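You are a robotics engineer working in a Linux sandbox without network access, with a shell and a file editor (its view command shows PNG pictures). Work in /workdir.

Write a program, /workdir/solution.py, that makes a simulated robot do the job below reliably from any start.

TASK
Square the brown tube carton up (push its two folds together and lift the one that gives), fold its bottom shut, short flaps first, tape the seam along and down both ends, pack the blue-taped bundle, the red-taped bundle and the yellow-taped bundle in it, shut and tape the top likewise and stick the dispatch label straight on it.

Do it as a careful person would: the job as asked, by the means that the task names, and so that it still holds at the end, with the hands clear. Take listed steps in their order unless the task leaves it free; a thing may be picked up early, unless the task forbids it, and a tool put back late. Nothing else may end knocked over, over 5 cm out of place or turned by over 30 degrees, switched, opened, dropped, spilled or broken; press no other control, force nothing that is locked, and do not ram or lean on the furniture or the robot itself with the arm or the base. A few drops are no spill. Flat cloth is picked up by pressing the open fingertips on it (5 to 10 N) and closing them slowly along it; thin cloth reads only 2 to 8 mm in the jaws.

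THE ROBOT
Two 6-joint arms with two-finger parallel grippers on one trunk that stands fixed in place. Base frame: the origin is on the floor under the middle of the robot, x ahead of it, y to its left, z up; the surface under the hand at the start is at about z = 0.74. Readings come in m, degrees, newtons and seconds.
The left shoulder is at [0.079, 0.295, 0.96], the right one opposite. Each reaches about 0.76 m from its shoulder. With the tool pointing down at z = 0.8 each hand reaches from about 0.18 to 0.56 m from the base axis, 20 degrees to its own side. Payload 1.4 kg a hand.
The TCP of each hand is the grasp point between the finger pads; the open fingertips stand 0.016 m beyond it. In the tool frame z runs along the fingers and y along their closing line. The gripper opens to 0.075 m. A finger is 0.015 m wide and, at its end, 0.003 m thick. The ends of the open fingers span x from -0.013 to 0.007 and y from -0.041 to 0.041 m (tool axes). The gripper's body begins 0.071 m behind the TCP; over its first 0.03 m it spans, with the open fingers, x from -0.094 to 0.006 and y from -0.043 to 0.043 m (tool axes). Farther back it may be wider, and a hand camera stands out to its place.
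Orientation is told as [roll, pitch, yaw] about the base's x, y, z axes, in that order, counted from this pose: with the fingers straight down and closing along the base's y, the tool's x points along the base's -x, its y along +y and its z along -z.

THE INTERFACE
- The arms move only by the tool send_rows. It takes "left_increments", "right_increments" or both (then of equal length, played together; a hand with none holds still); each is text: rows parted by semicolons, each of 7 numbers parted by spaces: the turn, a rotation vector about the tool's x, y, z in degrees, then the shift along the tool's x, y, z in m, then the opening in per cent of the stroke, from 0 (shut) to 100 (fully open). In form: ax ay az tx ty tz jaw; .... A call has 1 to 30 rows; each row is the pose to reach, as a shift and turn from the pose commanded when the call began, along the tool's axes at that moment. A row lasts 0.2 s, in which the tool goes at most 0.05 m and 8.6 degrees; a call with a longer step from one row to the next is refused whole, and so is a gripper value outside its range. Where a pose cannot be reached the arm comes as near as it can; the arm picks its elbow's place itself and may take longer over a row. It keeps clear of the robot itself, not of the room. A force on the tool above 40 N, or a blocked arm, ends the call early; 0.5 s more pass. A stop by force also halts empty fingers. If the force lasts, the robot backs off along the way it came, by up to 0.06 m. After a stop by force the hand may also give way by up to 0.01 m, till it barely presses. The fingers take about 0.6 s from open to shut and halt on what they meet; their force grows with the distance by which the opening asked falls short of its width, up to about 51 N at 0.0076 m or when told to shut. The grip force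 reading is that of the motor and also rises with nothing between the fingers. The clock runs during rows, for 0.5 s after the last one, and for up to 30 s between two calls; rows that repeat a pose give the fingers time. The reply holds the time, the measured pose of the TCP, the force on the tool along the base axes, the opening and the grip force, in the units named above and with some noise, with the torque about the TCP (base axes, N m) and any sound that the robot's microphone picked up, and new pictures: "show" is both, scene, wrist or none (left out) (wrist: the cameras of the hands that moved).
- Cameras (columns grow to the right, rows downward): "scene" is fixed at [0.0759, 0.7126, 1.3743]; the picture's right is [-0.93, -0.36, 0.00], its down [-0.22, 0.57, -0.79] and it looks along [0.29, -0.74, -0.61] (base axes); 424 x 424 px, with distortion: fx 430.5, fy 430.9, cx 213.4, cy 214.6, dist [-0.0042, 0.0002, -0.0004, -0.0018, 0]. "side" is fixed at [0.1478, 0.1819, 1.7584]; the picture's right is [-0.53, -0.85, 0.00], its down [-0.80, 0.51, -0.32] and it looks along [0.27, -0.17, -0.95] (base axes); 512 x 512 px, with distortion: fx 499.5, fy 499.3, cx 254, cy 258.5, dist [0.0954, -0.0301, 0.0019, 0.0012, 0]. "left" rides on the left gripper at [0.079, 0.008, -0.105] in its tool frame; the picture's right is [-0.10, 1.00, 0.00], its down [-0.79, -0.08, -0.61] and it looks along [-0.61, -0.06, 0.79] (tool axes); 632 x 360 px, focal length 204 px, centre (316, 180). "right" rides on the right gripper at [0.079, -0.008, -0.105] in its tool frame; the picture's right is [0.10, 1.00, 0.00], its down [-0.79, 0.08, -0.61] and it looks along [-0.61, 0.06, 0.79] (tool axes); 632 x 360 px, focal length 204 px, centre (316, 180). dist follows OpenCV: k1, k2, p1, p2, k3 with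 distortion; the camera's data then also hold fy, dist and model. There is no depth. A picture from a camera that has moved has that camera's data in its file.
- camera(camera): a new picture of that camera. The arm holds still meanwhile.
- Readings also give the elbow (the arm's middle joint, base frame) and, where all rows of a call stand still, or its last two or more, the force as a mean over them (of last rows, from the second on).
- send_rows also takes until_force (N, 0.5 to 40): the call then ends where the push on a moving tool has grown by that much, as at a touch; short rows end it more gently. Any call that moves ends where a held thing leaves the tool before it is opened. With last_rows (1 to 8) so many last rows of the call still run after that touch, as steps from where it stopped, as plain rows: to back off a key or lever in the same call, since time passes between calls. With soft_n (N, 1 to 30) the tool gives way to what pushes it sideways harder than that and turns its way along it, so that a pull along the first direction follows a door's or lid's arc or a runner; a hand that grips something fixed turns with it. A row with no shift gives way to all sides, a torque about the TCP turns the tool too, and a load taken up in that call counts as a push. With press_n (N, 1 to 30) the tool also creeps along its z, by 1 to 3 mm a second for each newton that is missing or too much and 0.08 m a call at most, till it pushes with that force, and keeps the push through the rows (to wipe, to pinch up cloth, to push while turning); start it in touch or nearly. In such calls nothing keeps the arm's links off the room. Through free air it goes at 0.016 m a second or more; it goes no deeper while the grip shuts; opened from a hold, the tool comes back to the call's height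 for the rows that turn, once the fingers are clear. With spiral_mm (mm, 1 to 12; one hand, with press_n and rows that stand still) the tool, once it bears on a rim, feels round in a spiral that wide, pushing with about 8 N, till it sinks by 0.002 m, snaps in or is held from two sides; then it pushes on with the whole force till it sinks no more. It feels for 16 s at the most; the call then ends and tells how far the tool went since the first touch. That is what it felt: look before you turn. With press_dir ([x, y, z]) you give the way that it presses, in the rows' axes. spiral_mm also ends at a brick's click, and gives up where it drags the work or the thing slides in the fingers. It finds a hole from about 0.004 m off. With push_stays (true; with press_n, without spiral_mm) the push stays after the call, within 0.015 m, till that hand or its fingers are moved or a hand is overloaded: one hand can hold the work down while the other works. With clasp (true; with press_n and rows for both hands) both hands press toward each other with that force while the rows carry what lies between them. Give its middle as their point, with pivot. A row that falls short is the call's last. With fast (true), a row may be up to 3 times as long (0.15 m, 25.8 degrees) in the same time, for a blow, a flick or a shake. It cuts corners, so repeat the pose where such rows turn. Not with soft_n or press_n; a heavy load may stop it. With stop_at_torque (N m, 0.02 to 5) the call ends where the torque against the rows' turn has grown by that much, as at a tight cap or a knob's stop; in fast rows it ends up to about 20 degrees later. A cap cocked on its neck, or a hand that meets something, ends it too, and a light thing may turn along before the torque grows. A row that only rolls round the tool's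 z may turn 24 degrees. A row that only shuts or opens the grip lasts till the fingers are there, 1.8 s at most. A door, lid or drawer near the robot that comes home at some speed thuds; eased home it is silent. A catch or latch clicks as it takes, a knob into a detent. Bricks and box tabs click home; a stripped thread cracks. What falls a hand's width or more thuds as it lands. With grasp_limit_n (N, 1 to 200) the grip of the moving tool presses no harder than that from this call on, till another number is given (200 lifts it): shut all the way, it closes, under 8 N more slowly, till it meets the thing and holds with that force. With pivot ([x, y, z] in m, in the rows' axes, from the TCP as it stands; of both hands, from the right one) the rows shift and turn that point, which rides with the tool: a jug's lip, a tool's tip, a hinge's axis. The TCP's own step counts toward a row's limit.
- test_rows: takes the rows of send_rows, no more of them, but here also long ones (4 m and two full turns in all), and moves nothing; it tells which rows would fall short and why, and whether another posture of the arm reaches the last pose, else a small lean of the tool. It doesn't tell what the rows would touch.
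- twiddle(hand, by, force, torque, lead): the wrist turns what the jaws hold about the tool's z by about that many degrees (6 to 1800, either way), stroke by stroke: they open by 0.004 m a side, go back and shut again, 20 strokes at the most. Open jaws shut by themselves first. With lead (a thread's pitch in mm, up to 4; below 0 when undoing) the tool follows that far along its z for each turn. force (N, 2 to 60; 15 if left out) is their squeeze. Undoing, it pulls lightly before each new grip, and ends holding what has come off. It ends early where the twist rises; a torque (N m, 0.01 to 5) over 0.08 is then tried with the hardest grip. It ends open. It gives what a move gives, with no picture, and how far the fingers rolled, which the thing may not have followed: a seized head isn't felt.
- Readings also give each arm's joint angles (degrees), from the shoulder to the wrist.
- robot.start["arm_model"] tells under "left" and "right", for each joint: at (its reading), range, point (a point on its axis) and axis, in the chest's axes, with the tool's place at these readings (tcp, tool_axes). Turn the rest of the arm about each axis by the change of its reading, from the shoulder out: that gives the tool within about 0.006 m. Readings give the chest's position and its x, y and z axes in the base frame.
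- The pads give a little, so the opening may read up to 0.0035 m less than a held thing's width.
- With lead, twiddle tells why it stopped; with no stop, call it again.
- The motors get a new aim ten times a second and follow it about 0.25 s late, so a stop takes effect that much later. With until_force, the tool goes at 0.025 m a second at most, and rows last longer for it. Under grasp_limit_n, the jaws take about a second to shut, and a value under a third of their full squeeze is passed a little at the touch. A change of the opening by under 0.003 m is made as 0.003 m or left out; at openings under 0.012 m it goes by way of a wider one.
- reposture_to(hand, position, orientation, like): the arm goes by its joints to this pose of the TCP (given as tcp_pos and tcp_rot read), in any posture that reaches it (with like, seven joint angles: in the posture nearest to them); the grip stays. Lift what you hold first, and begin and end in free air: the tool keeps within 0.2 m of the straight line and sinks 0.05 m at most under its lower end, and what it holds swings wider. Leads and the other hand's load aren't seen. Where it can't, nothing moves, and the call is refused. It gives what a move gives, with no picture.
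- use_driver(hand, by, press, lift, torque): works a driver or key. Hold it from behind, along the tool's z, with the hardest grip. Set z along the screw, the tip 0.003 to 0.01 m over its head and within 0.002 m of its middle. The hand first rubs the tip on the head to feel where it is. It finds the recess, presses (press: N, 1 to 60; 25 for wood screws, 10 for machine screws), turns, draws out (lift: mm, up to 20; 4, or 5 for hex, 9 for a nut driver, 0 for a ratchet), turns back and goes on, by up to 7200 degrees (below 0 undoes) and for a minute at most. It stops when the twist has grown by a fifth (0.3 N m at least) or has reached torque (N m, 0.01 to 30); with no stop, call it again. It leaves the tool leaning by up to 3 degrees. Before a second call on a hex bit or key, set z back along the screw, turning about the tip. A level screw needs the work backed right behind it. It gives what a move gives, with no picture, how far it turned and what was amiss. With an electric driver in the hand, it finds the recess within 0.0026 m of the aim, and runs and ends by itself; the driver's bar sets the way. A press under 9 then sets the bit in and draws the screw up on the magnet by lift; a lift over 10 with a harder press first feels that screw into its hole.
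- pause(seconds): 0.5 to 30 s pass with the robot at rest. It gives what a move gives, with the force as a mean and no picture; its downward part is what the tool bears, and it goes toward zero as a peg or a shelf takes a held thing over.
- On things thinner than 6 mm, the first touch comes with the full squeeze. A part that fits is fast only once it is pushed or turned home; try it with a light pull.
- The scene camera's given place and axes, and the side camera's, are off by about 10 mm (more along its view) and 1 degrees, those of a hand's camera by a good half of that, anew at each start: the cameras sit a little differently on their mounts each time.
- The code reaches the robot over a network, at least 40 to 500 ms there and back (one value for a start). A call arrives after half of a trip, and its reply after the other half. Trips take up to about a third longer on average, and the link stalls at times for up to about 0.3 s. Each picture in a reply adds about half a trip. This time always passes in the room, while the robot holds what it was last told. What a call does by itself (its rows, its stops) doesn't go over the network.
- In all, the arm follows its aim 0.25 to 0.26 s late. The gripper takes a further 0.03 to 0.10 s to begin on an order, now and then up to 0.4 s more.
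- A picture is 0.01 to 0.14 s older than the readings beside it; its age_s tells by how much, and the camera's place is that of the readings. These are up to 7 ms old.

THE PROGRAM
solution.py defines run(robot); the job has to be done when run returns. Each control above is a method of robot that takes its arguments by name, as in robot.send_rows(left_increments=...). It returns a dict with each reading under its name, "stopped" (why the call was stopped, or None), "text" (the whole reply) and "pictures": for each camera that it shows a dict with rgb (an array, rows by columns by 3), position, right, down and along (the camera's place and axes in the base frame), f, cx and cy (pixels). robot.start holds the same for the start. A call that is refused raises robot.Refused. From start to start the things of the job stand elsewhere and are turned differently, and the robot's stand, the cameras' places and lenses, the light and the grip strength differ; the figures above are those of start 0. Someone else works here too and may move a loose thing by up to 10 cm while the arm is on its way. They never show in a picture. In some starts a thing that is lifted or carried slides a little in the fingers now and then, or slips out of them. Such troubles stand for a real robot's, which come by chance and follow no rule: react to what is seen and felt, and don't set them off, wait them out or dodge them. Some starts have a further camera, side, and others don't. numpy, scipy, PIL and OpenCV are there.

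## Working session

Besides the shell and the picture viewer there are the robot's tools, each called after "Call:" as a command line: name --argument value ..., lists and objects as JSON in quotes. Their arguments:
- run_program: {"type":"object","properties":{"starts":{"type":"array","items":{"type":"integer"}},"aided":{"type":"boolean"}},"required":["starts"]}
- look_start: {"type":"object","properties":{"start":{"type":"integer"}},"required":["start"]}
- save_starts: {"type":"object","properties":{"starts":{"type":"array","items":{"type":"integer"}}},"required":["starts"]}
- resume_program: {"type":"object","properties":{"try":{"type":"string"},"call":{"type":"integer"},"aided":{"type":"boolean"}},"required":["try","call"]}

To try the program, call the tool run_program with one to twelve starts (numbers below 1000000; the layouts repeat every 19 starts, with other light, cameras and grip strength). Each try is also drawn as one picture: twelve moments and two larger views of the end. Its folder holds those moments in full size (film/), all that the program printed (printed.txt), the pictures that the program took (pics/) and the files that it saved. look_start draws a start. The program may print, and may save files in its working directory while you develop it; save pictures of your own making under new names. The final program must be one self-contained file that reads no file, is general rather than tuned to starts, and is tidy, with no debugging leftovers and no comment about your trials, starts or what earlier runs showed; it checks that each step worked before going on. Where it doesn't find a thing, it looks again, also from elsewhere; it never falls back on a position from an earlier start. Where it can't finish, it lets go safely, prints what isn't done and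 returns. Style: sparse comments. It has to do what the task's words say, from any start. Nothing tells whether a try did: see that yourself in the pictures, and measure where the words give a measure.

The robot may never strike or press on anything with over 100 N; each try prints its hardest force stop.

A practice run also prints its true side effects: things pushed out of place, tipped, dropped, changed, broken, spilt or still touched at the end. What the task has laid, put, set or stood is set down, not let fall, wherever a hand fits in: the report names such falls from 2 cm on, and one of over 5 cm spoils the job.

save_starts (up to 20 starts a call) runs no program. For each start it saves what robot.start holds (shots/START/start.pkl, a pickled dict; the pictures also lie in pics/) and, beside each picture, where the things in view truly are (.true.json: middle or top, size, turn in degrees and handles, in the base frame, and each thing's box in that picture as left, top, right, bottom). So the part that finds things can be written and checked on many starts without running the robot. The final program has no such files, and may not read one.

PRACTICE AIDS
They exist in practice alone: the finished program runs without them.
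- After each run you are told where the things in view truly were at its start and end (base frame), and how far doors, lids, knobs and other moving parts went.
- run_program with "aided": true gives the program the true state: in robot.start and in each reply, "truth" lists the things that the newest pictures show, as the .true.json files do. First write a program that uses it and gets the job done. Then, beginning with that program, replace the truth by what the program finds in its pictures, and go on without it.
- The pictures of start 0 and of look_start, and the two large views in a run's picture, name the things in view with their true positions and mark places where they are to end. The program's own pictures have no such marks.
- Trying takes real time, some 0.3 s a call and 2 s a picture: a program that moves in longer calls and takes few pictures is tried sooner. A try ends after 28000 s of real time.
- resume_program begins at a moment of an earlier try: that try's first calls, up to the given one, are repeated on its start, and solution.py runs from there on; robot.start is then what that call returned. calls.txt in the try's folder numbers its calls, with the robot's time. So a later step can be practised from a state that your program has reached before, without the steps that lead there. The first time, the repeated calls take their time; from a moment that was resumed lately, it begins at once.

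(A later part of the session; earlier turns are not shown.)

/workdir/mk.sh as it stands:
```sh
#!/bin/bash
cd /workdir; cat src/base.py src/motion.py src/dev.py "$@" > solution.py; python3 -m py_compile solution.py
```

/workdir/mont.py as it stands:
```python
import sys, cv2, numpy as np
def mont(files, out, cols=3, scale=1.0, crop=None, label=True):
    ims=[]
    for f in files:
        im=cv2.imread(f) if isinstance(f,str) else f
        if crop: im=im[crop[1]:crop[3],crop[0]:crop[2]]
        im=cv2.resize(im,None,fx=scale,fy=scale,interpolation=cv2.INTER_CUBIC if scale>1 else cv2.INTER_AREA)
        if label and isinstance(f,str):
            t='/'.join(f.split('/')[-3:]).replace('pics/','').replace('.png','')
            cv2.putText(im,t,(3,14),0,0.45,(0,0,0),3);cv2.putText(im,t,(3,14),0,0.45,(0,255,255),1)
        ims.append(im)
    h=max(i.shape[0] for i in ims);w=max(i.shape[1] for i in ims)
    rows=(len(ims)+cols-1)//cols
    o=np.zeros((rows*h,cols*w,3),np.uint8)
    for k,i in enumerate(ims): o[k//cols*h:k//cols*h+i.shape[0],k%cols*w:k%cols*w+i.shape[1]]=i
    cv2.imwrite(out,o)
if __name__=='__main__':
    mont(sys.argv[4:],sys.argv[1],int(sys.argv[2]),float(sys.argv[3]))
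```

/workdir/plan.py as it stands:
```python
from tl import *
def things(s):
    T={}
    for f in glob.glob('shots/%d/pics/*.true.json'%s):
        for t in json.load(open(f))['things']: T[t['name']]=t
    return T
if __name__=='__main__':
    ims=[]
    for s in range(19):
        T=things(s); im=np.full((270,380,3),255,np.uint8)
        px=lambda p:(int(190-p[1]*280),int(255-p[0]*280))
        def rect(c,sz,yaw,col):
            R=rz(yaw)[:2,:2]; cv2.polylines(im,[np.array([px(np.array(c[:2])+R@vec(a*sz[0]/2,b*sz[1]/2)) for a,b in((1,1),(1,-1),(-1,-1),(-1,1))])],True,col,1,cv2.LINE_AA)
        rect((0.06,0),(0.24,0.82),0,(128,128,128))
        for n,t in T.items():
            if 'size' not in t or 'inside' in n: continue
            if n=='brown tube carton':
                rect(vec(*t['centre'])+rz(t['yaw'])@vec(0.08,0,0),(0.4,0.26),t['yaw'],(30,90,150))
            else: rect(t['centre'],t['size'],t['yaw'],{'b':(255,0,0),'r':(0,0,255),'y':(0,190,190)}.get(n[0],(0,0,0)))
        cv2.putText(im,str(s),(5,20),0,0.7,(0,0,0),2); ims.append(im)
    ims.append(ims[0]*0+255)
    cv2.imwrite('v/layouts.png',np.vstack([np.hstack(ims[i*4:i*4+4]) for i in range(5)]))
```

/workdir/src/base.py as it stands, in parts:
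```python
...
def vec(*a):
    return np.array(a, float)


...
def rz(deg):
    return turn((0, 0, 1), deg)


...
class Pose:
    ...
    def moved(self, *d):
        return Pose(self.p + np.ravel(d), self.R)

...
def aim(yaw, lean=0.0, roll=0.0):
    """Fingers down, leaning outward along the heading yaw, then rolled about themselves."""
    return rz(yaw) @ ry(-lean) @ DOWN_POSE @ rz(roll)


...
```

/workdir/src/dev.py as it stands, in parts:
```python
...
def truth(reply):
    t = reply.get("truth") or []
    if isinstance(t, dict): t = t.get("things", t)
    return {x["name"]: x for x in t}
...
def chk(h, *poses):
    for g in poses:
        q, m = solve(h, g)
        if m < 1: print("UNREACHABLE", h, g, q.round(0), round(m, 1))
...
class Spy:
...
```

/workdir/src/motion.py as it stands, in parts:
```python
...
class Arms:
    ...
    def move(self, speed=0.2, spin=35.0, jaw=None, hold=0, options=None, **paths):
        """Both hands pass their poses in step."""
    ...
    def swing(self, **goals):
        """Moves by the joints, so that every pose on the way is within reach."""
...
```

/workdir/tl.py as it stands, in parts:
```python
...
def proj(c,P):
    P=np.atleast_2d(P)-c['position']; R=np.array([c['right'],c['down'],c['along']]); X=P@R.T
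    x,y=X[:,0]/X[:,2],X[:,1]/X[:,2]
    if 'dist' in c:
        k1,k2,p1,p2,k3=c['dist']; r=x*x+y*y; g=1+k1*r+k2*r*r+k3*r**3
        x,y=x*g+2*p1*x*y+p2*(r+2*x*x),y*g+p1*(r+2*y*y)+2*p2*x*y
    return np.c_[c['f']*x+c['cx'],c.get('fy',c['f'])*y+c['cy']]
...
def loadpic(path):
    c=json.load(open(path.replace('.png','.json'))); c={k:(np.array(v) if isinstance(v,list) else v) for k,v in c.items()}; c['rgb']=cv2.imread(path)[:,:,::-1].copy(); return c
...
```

Call:
resume_program --try "026_start5" --call 63 --aided true

```text
start 5: the program ran to its end; ended at 145 s after 20 calls; force stops 1, the hardest at 40 N; side effects: none; picture: runs/029_start5/film.png
truly, at the start (base frame, m): brown tube carton middle [0.46, -0.09, 0.742], turned -90.0 degrees; blue-taped bundle middle [0.435, 0.068, 0.758], turned 86.0 degrees; brown tube carton inside top [0.415, -0.09, 0.823], turned -90.0 degrees; red-taped bundle middle [0.426, 0.141, 0.758], turned -94.0 degrees; yellow-taped bundle middle [0.574, 0.281, 0.758], turned -51.0 degrees; dispatch label middle [0.685, -0.3, 0.815], turned -90.0 degrees; brown tube carton front bottom flap middle [0.369, -0.09, 0.742], turned to 0.0 degrees (shut 90.0, open 0.0); brown tube carton left bottom flap middle [0.373, -0.05, 0.748], turned to 0.0 degrees (shut 90.0, open 0.0); brown tube carton back bottom flap middle [0.369, -0.25, 0.751], turned to 0.0 degrees (shut 90.0, open 0.0); brown tube carton left wall middle [0.46, -0.05, 0.748], turned to 2.0 degrees (shut 90.0, open 0.0); brown tube carton back wall middle [0.46, -0.25, 0.751], turned to 178.0 degrees (shut 90.0, open 0.0); brown tube carton front top flap middle [0.551, -0.09, 0.742], turned to 0.0 degrees (shut 90.0, open 0.0); brown tube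 carton left top flap middle [0.547, -0.05, 0.748], turned to 0.0 degrees (shut 90.0, open 0.0); brown tube carton back top flap middle [0.551, -0.25, 0.751], turned to 0.0 degrees (shut 90.0, open 0.0); leaflet middle [0.0, 0.799, 0.873], turned 0.0 degrees
truly, at the end (base frame, m): brown tube carton middle [0.467, 0.125, 0.742], turned -91.0 degrees; blue-taped bundle middle [0.37, 0.31, 0.758], turned 90.0 degrees; brown tube carton inside top [0.422, 0.126, 0.823], turned -91.0 degrees; red-taped bundle middle [0.368, 0.38, 0.758], turned -90.0 degrees; yellow-taped bundle middle [0.569, 0.304, 0.758], turned -69.0 degrees; dispatch label middle [0.685, -0.3, 0.815], turned -90.0 degrees; brown tube carton left wall middle [0.469, 0.197, 0.808], turned to 52.5 degrees (shut 90.0, open 0.0); brown tube carton right wall middle [0.462, -0.046, 0.806], turned to 52.5 degrees (shut 90.0, open 0.0); brown tube carton left top flap middle [0.556, 0.195, 0.808], turned to 0.0 degrees (shut 90.0, open 0.0); brown tube carton left bottom flap middle [0.381, 0.199, 0.808], turned to 0.9 degrees (shut 90.0, open 0.0); brown tube carton right top flap middle [0.55, -0.048, 0.806], turned to 0.0 degrees (shut 90.0, open 0.0); brown tube carton right bottom flap middle [0.375, -0.043, 0.806], turned to 1.1 degrees (shut 90.0, open 0.0); brown tube carton back wall middle [0.464, 0.027, 0.873], turned to 127.5 degrees (shut 90.0, open 0.0); brown tube carton back top flap middle [0.556, 0.025, 0.873], turned to 0.0 degrees (shut 90.0, open 0.0); brown tube carton back bottom flap middle [0.373, 0.03, 0.873], turned to -0.8 degrees (shut 90.0, open 0.0); brown tube carton front top flap middle [0.558, 0.122, 0.742], turned to 0.7 degrees (shut 90.0, open 0.0)
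truly, parts that move: brown tube carton front bottom flap turns from 90 (shut) to 0 (open) degrees: 0 at the start, 0 to 0.2 on the way, 0.2 at the end; brown tube carton left bottom flap turns from 90 (shut) to 0 (open) degrees: 0 at the start, 0 to 1 on the way, 0.9 at the end; brown tube carton back bottom flap turns from 90 (shut) to 0 (open) degrees: 0 at the start, -0.9 to 0 on the way, -0.8 at the end; brown tube carton left wall turns from 90 (shut) to 0 (open) degrees: 2 at the start, 2 to 106.9 on the way, 52.5 at the end; brown tube carton back wall turns from 90 (shut) to 0 (open) degrees: 178 at the start, 73.1 to 178 on the way, 127.5 at the end; brown tube carton front top flap turns from 90 (shut) to 0 (open) degrees: 0 at the start, 0 to 0.7 on the way, 0.7 at the end; brown tube carton left top flap turns from 90 (shut) to 0 (open) degrees: 0 at the start, 0 to 0 on the way, 0 at the end; brown tube carton back top flap turns from 90 (shut) to 0 (open) degrees: 0 at the start, 0 to 0 on the way, 0 at the end
[lean] t=98  
   l (0.475 0.054 0.755|-51 -0 0) e[3 7 -1] push[0.6 -3.2 0.1] w0.0
   r (0.464 -0.205 0.908|16 0 0) e[-2 -9 0] push[0.0 1.3 0.5] w0.0
   T  ([0.473, -0.08, 0.744], -92.0, 0) None kb=-1 kt=0 kw=89 fb=0 ft=1 lb=1 lt=0 lw=91 rb=1 rt=0 rw=91
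[105] t=100  
   l (0.475 0.054 0.755|-51 -0 0) e[3 7 -1] push[0.6 -3.2 0.1] w0.0
   r (0.466 -0.169 0.904|16 0 0) e[-1 -7 0] push[0.1 1.2 -0.2] w0.0
   T  ([0.473, -0.08, 0.745], -92.0, 1) None kb=-1 kt=0 kw=75 fb=0 ft=1 lb=1 lt=0 lw=105 rb=1 rt=0 rw=105
[down] t=122  
   l (0.475 0.054 0.755|-51 -0 0) e[3 7 -1] push[0.6 -3.2 -0.0] w0.0
   r (0.467 -0.168 0.896|16 0 0) e[1 -4 5] push[-0.2 0.9 -1.0] w0.0
   T  ([0.473, -0.08, 0.743], -92.0, 1) None kb=-1 kt=0 kw=73 fb=0 ft=0 lb=1 lt=0 lw=107 rb=1 rt=0 rw=107
[alone] t=126  
   r (0.467 -0.168 0.896|16 0 0) e[0 -4 4] push[-0.2 0.9 -1.0] w0.0
   T  ([0.471, -0.003, 0.742], -90.0, 0) None kb=-1 kt=0 kw=104 fb=0 ft=0 lb=1 lt=0 lw=76 rb=1 rt=0 rw=76
[120] t=128  
   r (0.466 -0.130 0.881|16 0 1) e[-1 -2 3] push[-0.1 0.1 0.2] w0.0
   T  ([0.472, 0.045, 0.742], -91.0, 0) None kb=-1 kt=0 kw=108 fb=0 ft=0 lb=1 lt=0 lw=72 rb=1 rt=0 rw=72
[135] t=130  
   r (0.466 -0.104 0.859|15 1 0) e[-1 -3 6] push[0.2 0.7 -1.8] w0.0
   T  ([0.472, 0.079, 0.742], -91.0, 0) None kb=-1 kt=0 kw=111 fb=0 ft=0 lb=1 lt=0 lw=69 rb=1 rt=0 rw=69
[150] t=133  
   r (0.467 -0.086 0.863|16 0 -0) e[1 -6 43] push[1.3 4.4 -14.1] w0.0
   T  ([0.472, 0.079, 0.742], -91.0, 0) None kb=-1 kt=0 kw=104 fb=0 ft=0 lb=1 lt=0 lw=76 rb=1 rt=0 rw=76
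   <16 send_rows> stopped in row 4 (right hand): the force on the tool passed its limit at 40 N (the readings are from after the stop); the commanded pose is now the measured one
[165] t=134 stopped in row 4 (right hand): the force on the tool passed its limit at 40 N (the readings are from after the stop); the commanded pose is now the measured one 
   r (0.471 -0.075 0.835|17 0 0) e[0 0 0] push[0.0 0.0 0.0] w0.0
   T  ([0.472, 0.08, 0.742], -91.0, 0) None kb=-1 kt=0 kw=98 fb=0 ft=0 lb=1 lt=0 lw=82 rb=1 rt=0 rw=82
   T rest ([0.467, 0.125, 0.742], -91.0, 0) [0.422, 0.126, 0.823] kb=-1 kt=0 kw=128 ft=1 lb=1 lt=0 lw=52 rb=1 rt=0 rw=52
```

```bash
cd /workdir; cat > exp/e9.py <<'E'

def run(robot):
    robot = Spy(robot); A = Arms(robot); log=[]
    def shot(h):
        r = robot.camera(camera=h); log.append(r['pictures'][h]); 
        for n,t in truth(r).items():
            if 'gun' in n and len(log)==1: print(t)
    G = vec(0.343,-0.548,0.769)
    for p, R in [((0.37,-0.50,0.90), aim(0,-15)), ((0.45,-0.50,0.84), aim(0,-25)), ((0.31,-0.50,0.85), aim(0,-20)),((0.44,-0.44,0.81), aim(-90,10)), ((0.36,-0.42,0.82), aim(-90,10)), ((0.50,-0.40,0.80), aim(-110,10))]:
        g = Pose(p, R); chk('right', g)
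        A.swing(right=g.moved(0,0,0.05)); A.move(right=g); shot('right')
    pickle.dump(log, open('pics.pkl','wb'))
E
python3 -c "
from plan import *
for s in range(19):
    T=things(s); print(s,[t['centre'] for n,t in T.items() if 'gun' in n], end='; ')
"; ls runs/003_start8/pics runs/002_start11/pics | grep png | tr '\n' ' '
```

```text
0 []; 1 [[0.393, -0.548, 0.769]]; 2 [[0.393, -0.598, 0.769]]; 3 []; 4 [[0.443, -0.398, 0.769]]; 5 []; 6 [[0.393, -0.548, 0.769]]; 7 [[0.493, -0.498, 0.769]]; 8 [[0.343, -0.398, 0.769]]; 9 [[0.343, -0.598, 0.769]]; 10 []; 11 []; 12 []; 13 [[0.343, -0.598, 0.769]]; 14 []; 15 []; 16 []; 17 []; 18 [[0.343, -0.548, 0.769]]; 000_left.png 000_right.png 000_scene.png 000_side.png 000_left.png 000_right.png 000_scene.png 000_side.png 003_right.png 006_right.png 008_right.png 011_right.png 013_right.png 015_left.png 016_scene.png 017_side.png 
```

```bash
cd /workdir; sed -i 's/g = Pose(p, R); chk/g = Pose(p, R).moved(0.05,0,0); chk/' exp/e9.py; ./mk.sh exp/e9.py
```

```text
(no output)
```

Call:
run_program --starts '[1]' --aided true

```text
start 1: the program ran to its end; ended at 20 s after 18 calls; force stops 0; side effects: tc label feed is still touched; picture: runs/030_start1/film.png
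truly, at the start (base frame, m): brown tube carton middle [0.331, -0.141, 0.742], turned -77.0 degrees; blue-taped bundle middle [0.366, 0.041, 0.758], turned -94.0 degrees; brown tube carton inside top [0.287, -0.151, 0.823], turned -77.0 degrees; red-taped bundle middle [0.408, 0.126, 0.758], turned -92.0 degrees; yellow-taped bundle middle [0.42, 0.266, 0.758], turned 133.0 degrees; dispatch label middle [0.587, -0.348, 0.815], turned -93.0 degrees; brown tube carton back wall middle [0.366, -0.297, 0.751], turned to 178.0 degrees (shut 90.0, open 0.0); brown tube carton back bottom flap middle [0.277, -0.317, 0.751], turned to 0.0 degrees (shut 90.0, open 0.0); brown tube carton front bottom flap middle [0.241, -0.161, 0.742], turned to 0.0 degrees (shut 90.0, open 0.0); brown tube carton left wall middle [0.322, -0.102, 0.748], turned to 2.0 degrees (shut 90.0, open 0.0); brown tube carton left bottom flap middle [0.236, -0.121, 0.748], turned to 0.0 degrees (shut 90.0, open 0.0); brown tube carton back top flap middle [0.455, -0.276, 0.751], turned to 0.0 degrees (shut 90.0, open 0.0); brown tube carton front top flap middle [0.42, -0.12, 0.742], turned to 0.0 degrees (shut 90.0, open 0.0); brown tube carton left top flap middle [0.407, -0.082, 0.748], turned to 0.0 degrees (shut 90.0, open 0.0); label feeder middle [0.613, -0.349, 0.777], turned -93.0 degrees; blue tape gun middle [0.393, -0.548, 0.769], turned 5.0 degrees
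truly, at the end (base frame, m): brown tube carton middle [0.331, -0.141, 0.742], turned -77.0 degrees; blue-taped bundle middle [0.366, 0.041, 0.758], turned -94.0 degrees; brown tube carton inside top [0.287, -0.151, 0.823], turned -77.0 degrees; red-taped bundle middle [0.408, 0.126, 0.758], turned -92.0 degrees; yellow-taped bundle middle [0.42, 0.266, 0.758], turned 133.0 degrees; dispatch label middle [0.587, -0.348, 0.815], turned -93.0 degrees; label feeder middle [0.613, -0.349, 0.777], turned -93.0 degrees; brown tube carton back top flap middle [0.455, -0.276, 0.751], turned to 0.0 degrees (shut 90.0, open 0.0); blue tape gun middle [0.393, -0.548, 0.769], turned 5.0 degrees; brown tube carton back wall middle [0.366, -0.297, 0.751], turned to 178.0 degrees (shut 90.0, open 0.0); brown tube carton back bottom flap middle [0.277, -0.317, 0.751], turned to 0.0 degrees (shut 90.0, open 0.0); brown tube carton left wall middle [0.322, -0.102, 0.748], turned to 2.0 degrees (shut 90.0, open 0.0); brown tube carton left top flap middle [0.407, -0.082, 0.748], turned to 0.0 degrees (shut 90.0, open 0.0); brown tube carton front top flap middle [0.42, -0.12, 0.742], turned to 0.0 degrees (shut 90.0, open 0.0); brown tube carton left bottom flap middle [0.236, -0.121, 0.748], turned to 0.0 degrees (shut 90.0, open 0.0); brown tube carton front bottom flap middle [0.241, -0.161, 0.742], turned to 0.0 degrees (shut 90.0, open 0.0)
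truly, parts that move: brown tube carton back wall turns from 90 (shut) to 0 (open) degrees: 178 at the start, 178 to 178 on the way, 178 at the end; brown tube carton back bottom flap turns from 90 (shut) to 0 (open) degrees: 0 at the start, 0 to 0 on the way, 0 at the end; brown tube carton front bottom flap turns from 90 (shut) to 0 (open) degrees: 0 at the start, 0 to 0 on the way, 0 at the end; brown tube carton left wall turns from 90 (shut) to 0 (open) degrees: 2 at the start, 2 to 2 on the way, 2 at the end; brown tube carton left bottom flap turns from 90 (shut) to 0 (open) degrees: 0 at the start, 0 to 0 on the way, 0 at the end; brown tube carton back top flap turns from 90 (shut) to 0 (open) degrees: 0 at the start, 0 to 0 on the way, 0 at the end; brown tube carton front top flap turns from 90 (shut) to 0 (open) degrees: 0 at the start, 0 to 0 on the way, 0 at the end; brown tube carton left top flap turns from 90 (shut) to 0 (open) degrees: 0 at the start, 0 to 0 on the way, 0 at the end
UNREACHABLE right (0.4200 -0.5000 0.9000 | 0.0 15.0 0.0) [-24.  64.  29. 101.  -6. -23.] -12.8
   <1 send_rows> right hand out of reach, approached as far as the arm can: row 4 (row 4: joint 4 at its end (1 is at the shoulder); short by 0.028 m and 2.0 degrees)
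   <2 send_rows> right hand out of reach, approached as far as the arm can: row 3 (row 3: joint 4 at its end (1 is at the shoulder); short by 0.019 m and 1.0 degrees)
{'name': 'blue tape gun', 'centre': [0.393, -0.548, 0.769], 'size': [0.307, 0.125, 0.058], 'yaw': 5.0, 'tilt': 0, 'foot_top_z': [0.74, 0.798], 'handles': [[0.302, -0.573, 0.769]]}
UNREACHABLE right (0.5000 -0.5000 0.8400 | 0.0 25.0 0.0) [-20.  82.  14. 108.  -8. -18.] -44.1
   <4 send_rows> right hand out of reach, approached as far as the arm can: row 1 (row 1: joint 4 at its end (1 is at the shoulder); short by 0.026 m and 5.0 degrees)
   <5 send_rows> right hand out of reach, approached as far as the arm can: row 1 (row 1: joint 4 at its end (1 is at the shoulder); short by 0.036 m and 3.0 degrees)
```

```bash
cd /workdir; ls runs/030_start1/pics/*right.png;  python3 mont.py v/a.png 2 1.25 $(ls runs/030_start1/pics/*right.png | tail -6)
```

```text
runs/030_start1/pics/000_right.png
runs/030_start1/pics/003_right.png
runs/030_start1/pics/007_right.png
runs/030_start1/pics/010_right.png
runs/030_start1/pics/014_right.png
runs/030_start1/pics/017_right.png
runs/030_start1/pics/021_right.png
```

View /workdir/v/a.png

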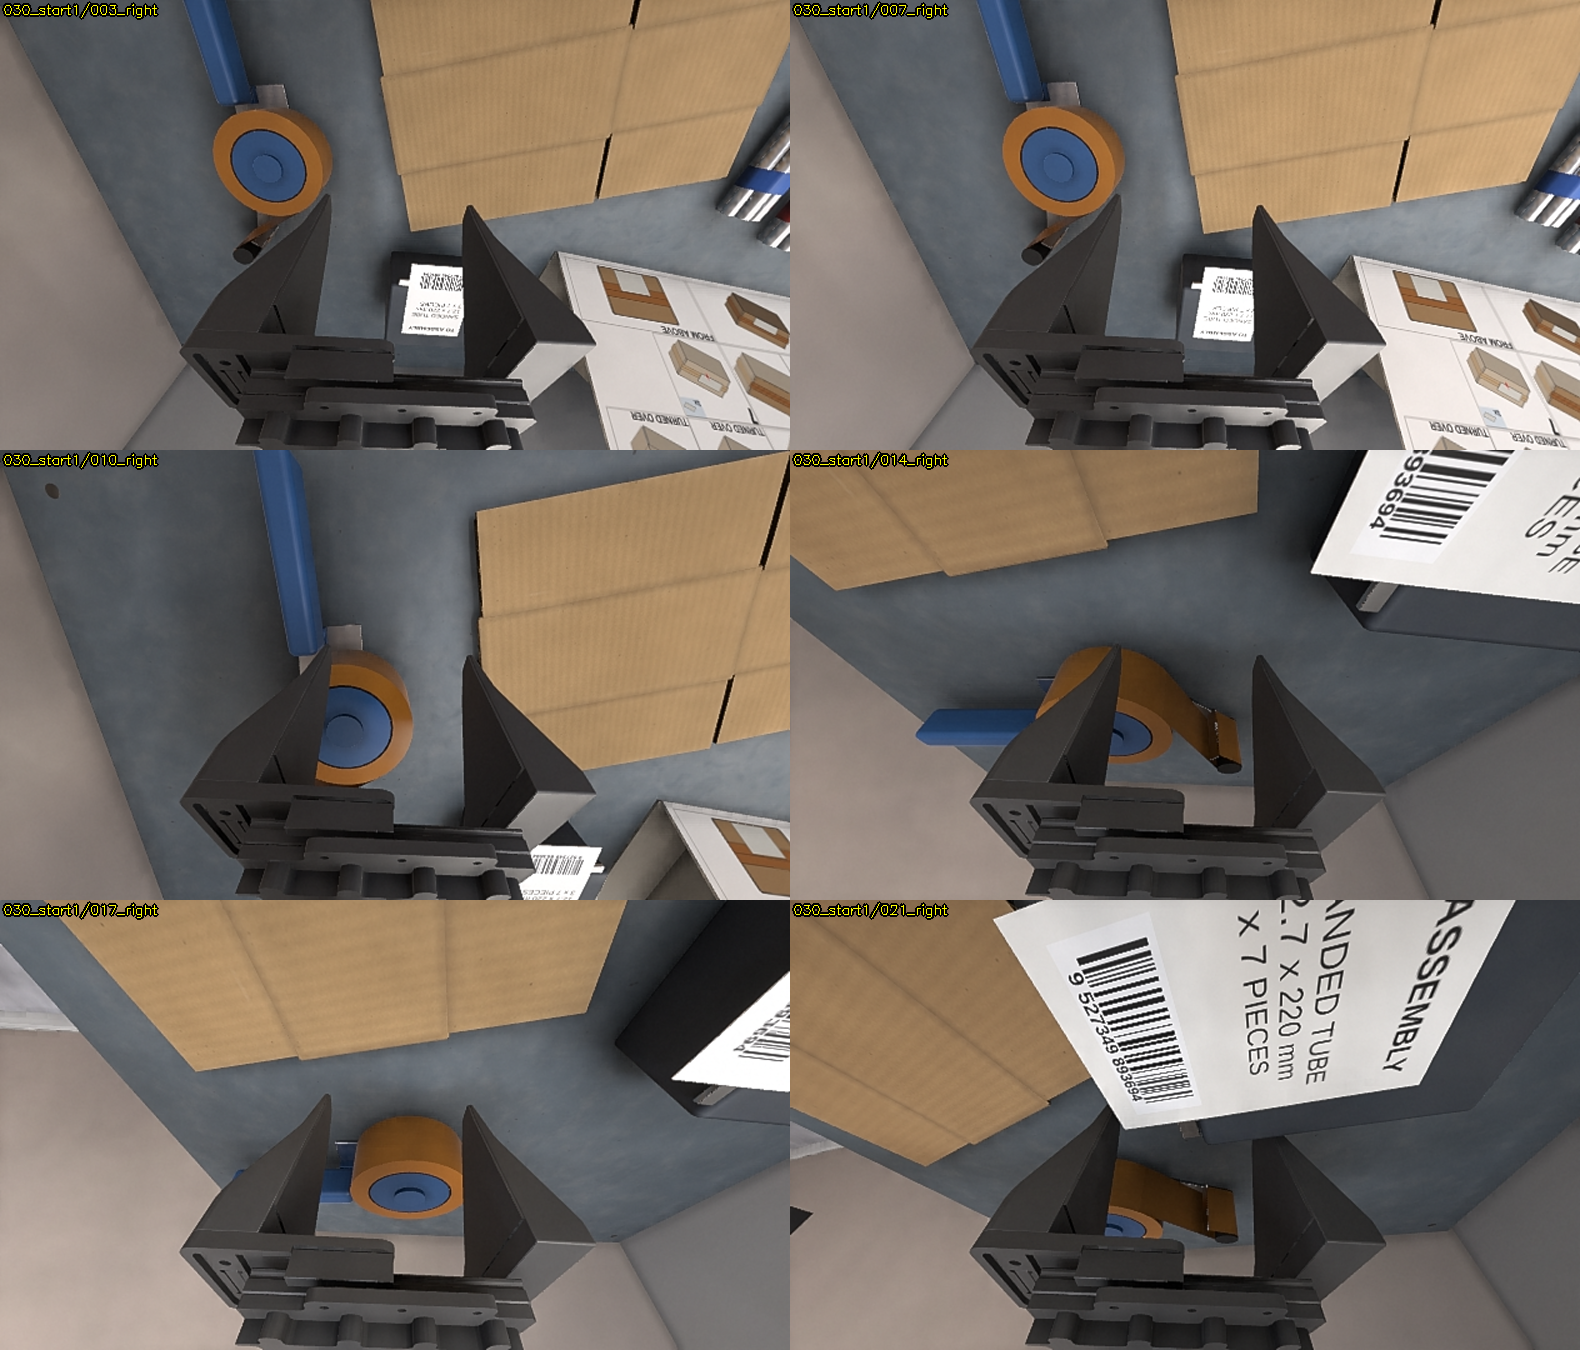

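```bash
cd /workdir; python3 - <<'E'
from tl import *
def crop(f,x,y,w,h,s): return cv2.resize(np.clip((cv2.imread(f)[y:y+h,x:x+w]/255.)**0.65*255,0,255).astype(np.uint8),None,fx=s,fy=s,interpolation=cv2.INTER_CUBIC)
d='runs/030_start1/pics/'
a=crop(d+'003_right.png',165,135,80,80,6); b=crop(d+'014_right.png',295,185,80,80,6); c=crop(d+'021_right.png',290,205,80,80,6)
cv2.imwrite('v/a.png',np.hstack([a,b,c]))
E
```

```text
(no output)
```

View /workdir/v/a.png

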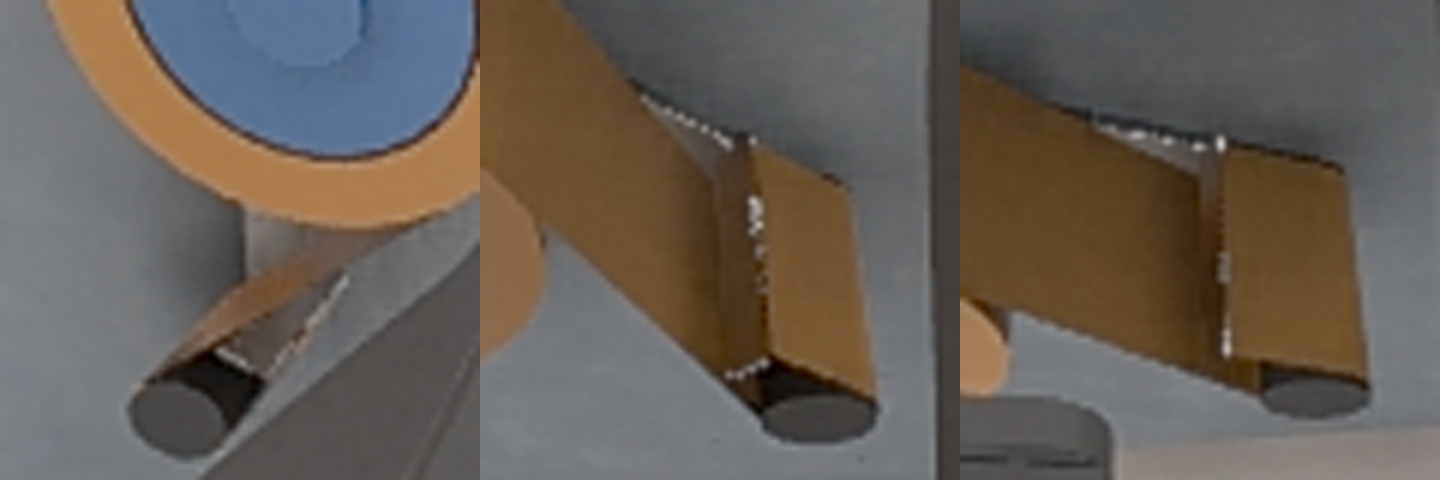

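```bash
cd /workdir; cat >> tl.py <<'E'
def rect(c,frame,x0,x1,y0,y1,z,res):
    xs=np.arange(x0,x1,res); ys=np.arange(y1,y0,-res); X,Y=np.meshgrid(xs,ys)
    P=frame@np.c_[X.ravel(),Y.ravel(),0*X.ravel()]; P[:,2]=z
    u=proj(c,P).astype(np.float32).reshape(*X.shape,2)
    return cv2.remap(c['rgb'][:,:,::-1].copy(),u[...,0],u[...,1],cv2.INTER_CUBIC)
E
python3 - <<'E'
from tl import *
d='runs/030_start1/pics/'
G=Pose((0.393,-0.548,0),rz(5)); ims=[]
for f,z in (('003',0.797),('003',0.742),('010',0.785),('014',0.795)):
    im=rect(loadpic(d+f+'_right.png'),G,-0.18,0.18,-0.08,0.09,z,0.0005)
    im=np.clip((im/255.)**0.7*255,0,255).astype(np.uint8)
    for x in np.arange(-0.15,0.18,0.05): cv2.line(im,(int((x+0.18)*2000),0),(int((x+0.18)*2000),400),(0,255,0),1)
    for y in np.arange(-0.05,0.09,0.05): cv2.line(im,(0,int((0.09-y)*2000)),(800,int((0.09-y)*2000)),(0,255,0),1)
    ims.append(im)
cv2.imwrite('v/a.png',np.vstack([np.hstack(ims[:2]),np.hstack(ims[2:])]))
E
```

```text
(no output)
```

View /workdir/v/a.png

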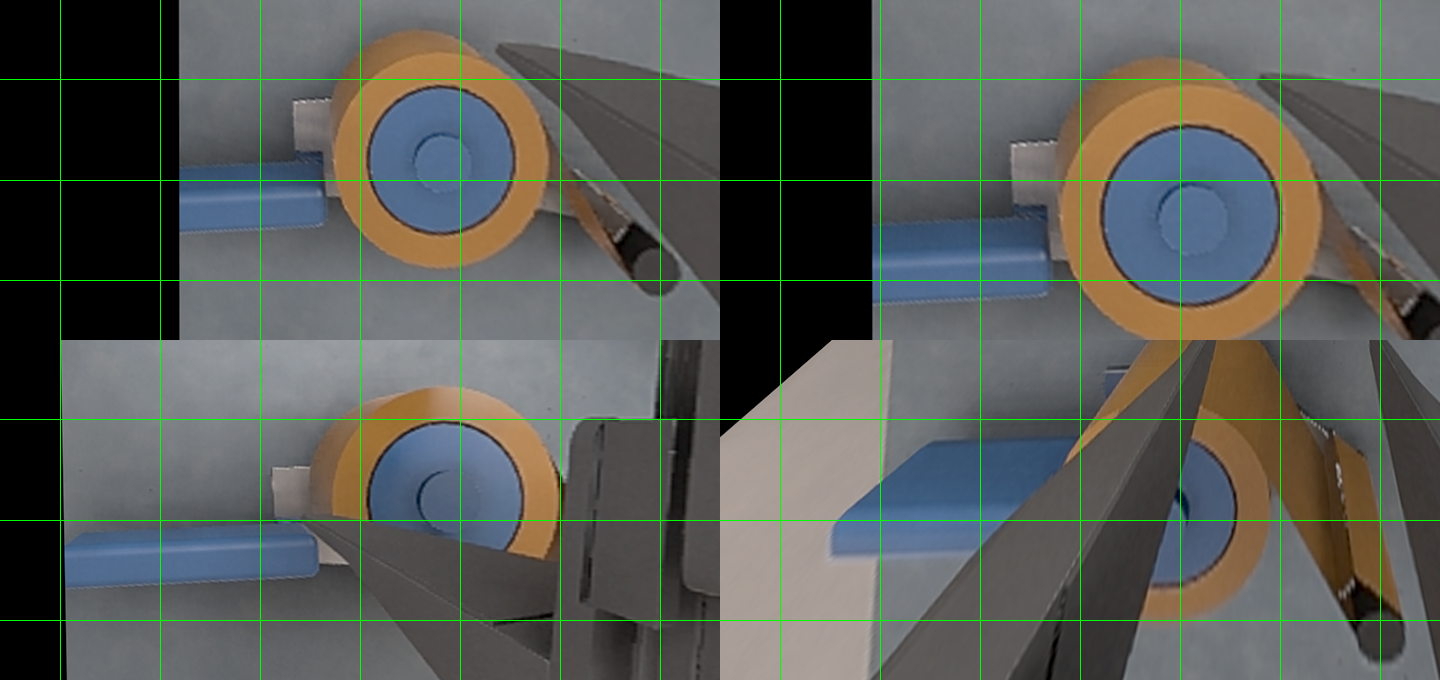

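```bash
cd /workdir; ls; cat mk.sh; wc -l src/*.py exp/*.py
```

```text
__pycache__
exp
fitk.py
mk.sh
mont.py
pics
plan.py
rs.py
runs
shots
solution.py
src
start0
tl.py
v
#!/bin/bash
cd /workdir; cat src/base.py src/motion.py src/dev.py "$@" > solution.py; python3 -m py_compile solution.py
  179 src/base.py
   77 src/dev.py
   92 src/motion.py
   19 exp/e1.py
   26 exp/e2.py
   22 exp/e3.py
   16 exp/e4.py
   26 exp/e5.py
   18 exp/e6.py
    9 exp/e7.py
   40 exp/e8.py
   12 exp/e9.py
    1 exp/r.py
   17 exp/sq.py
  554 total
```

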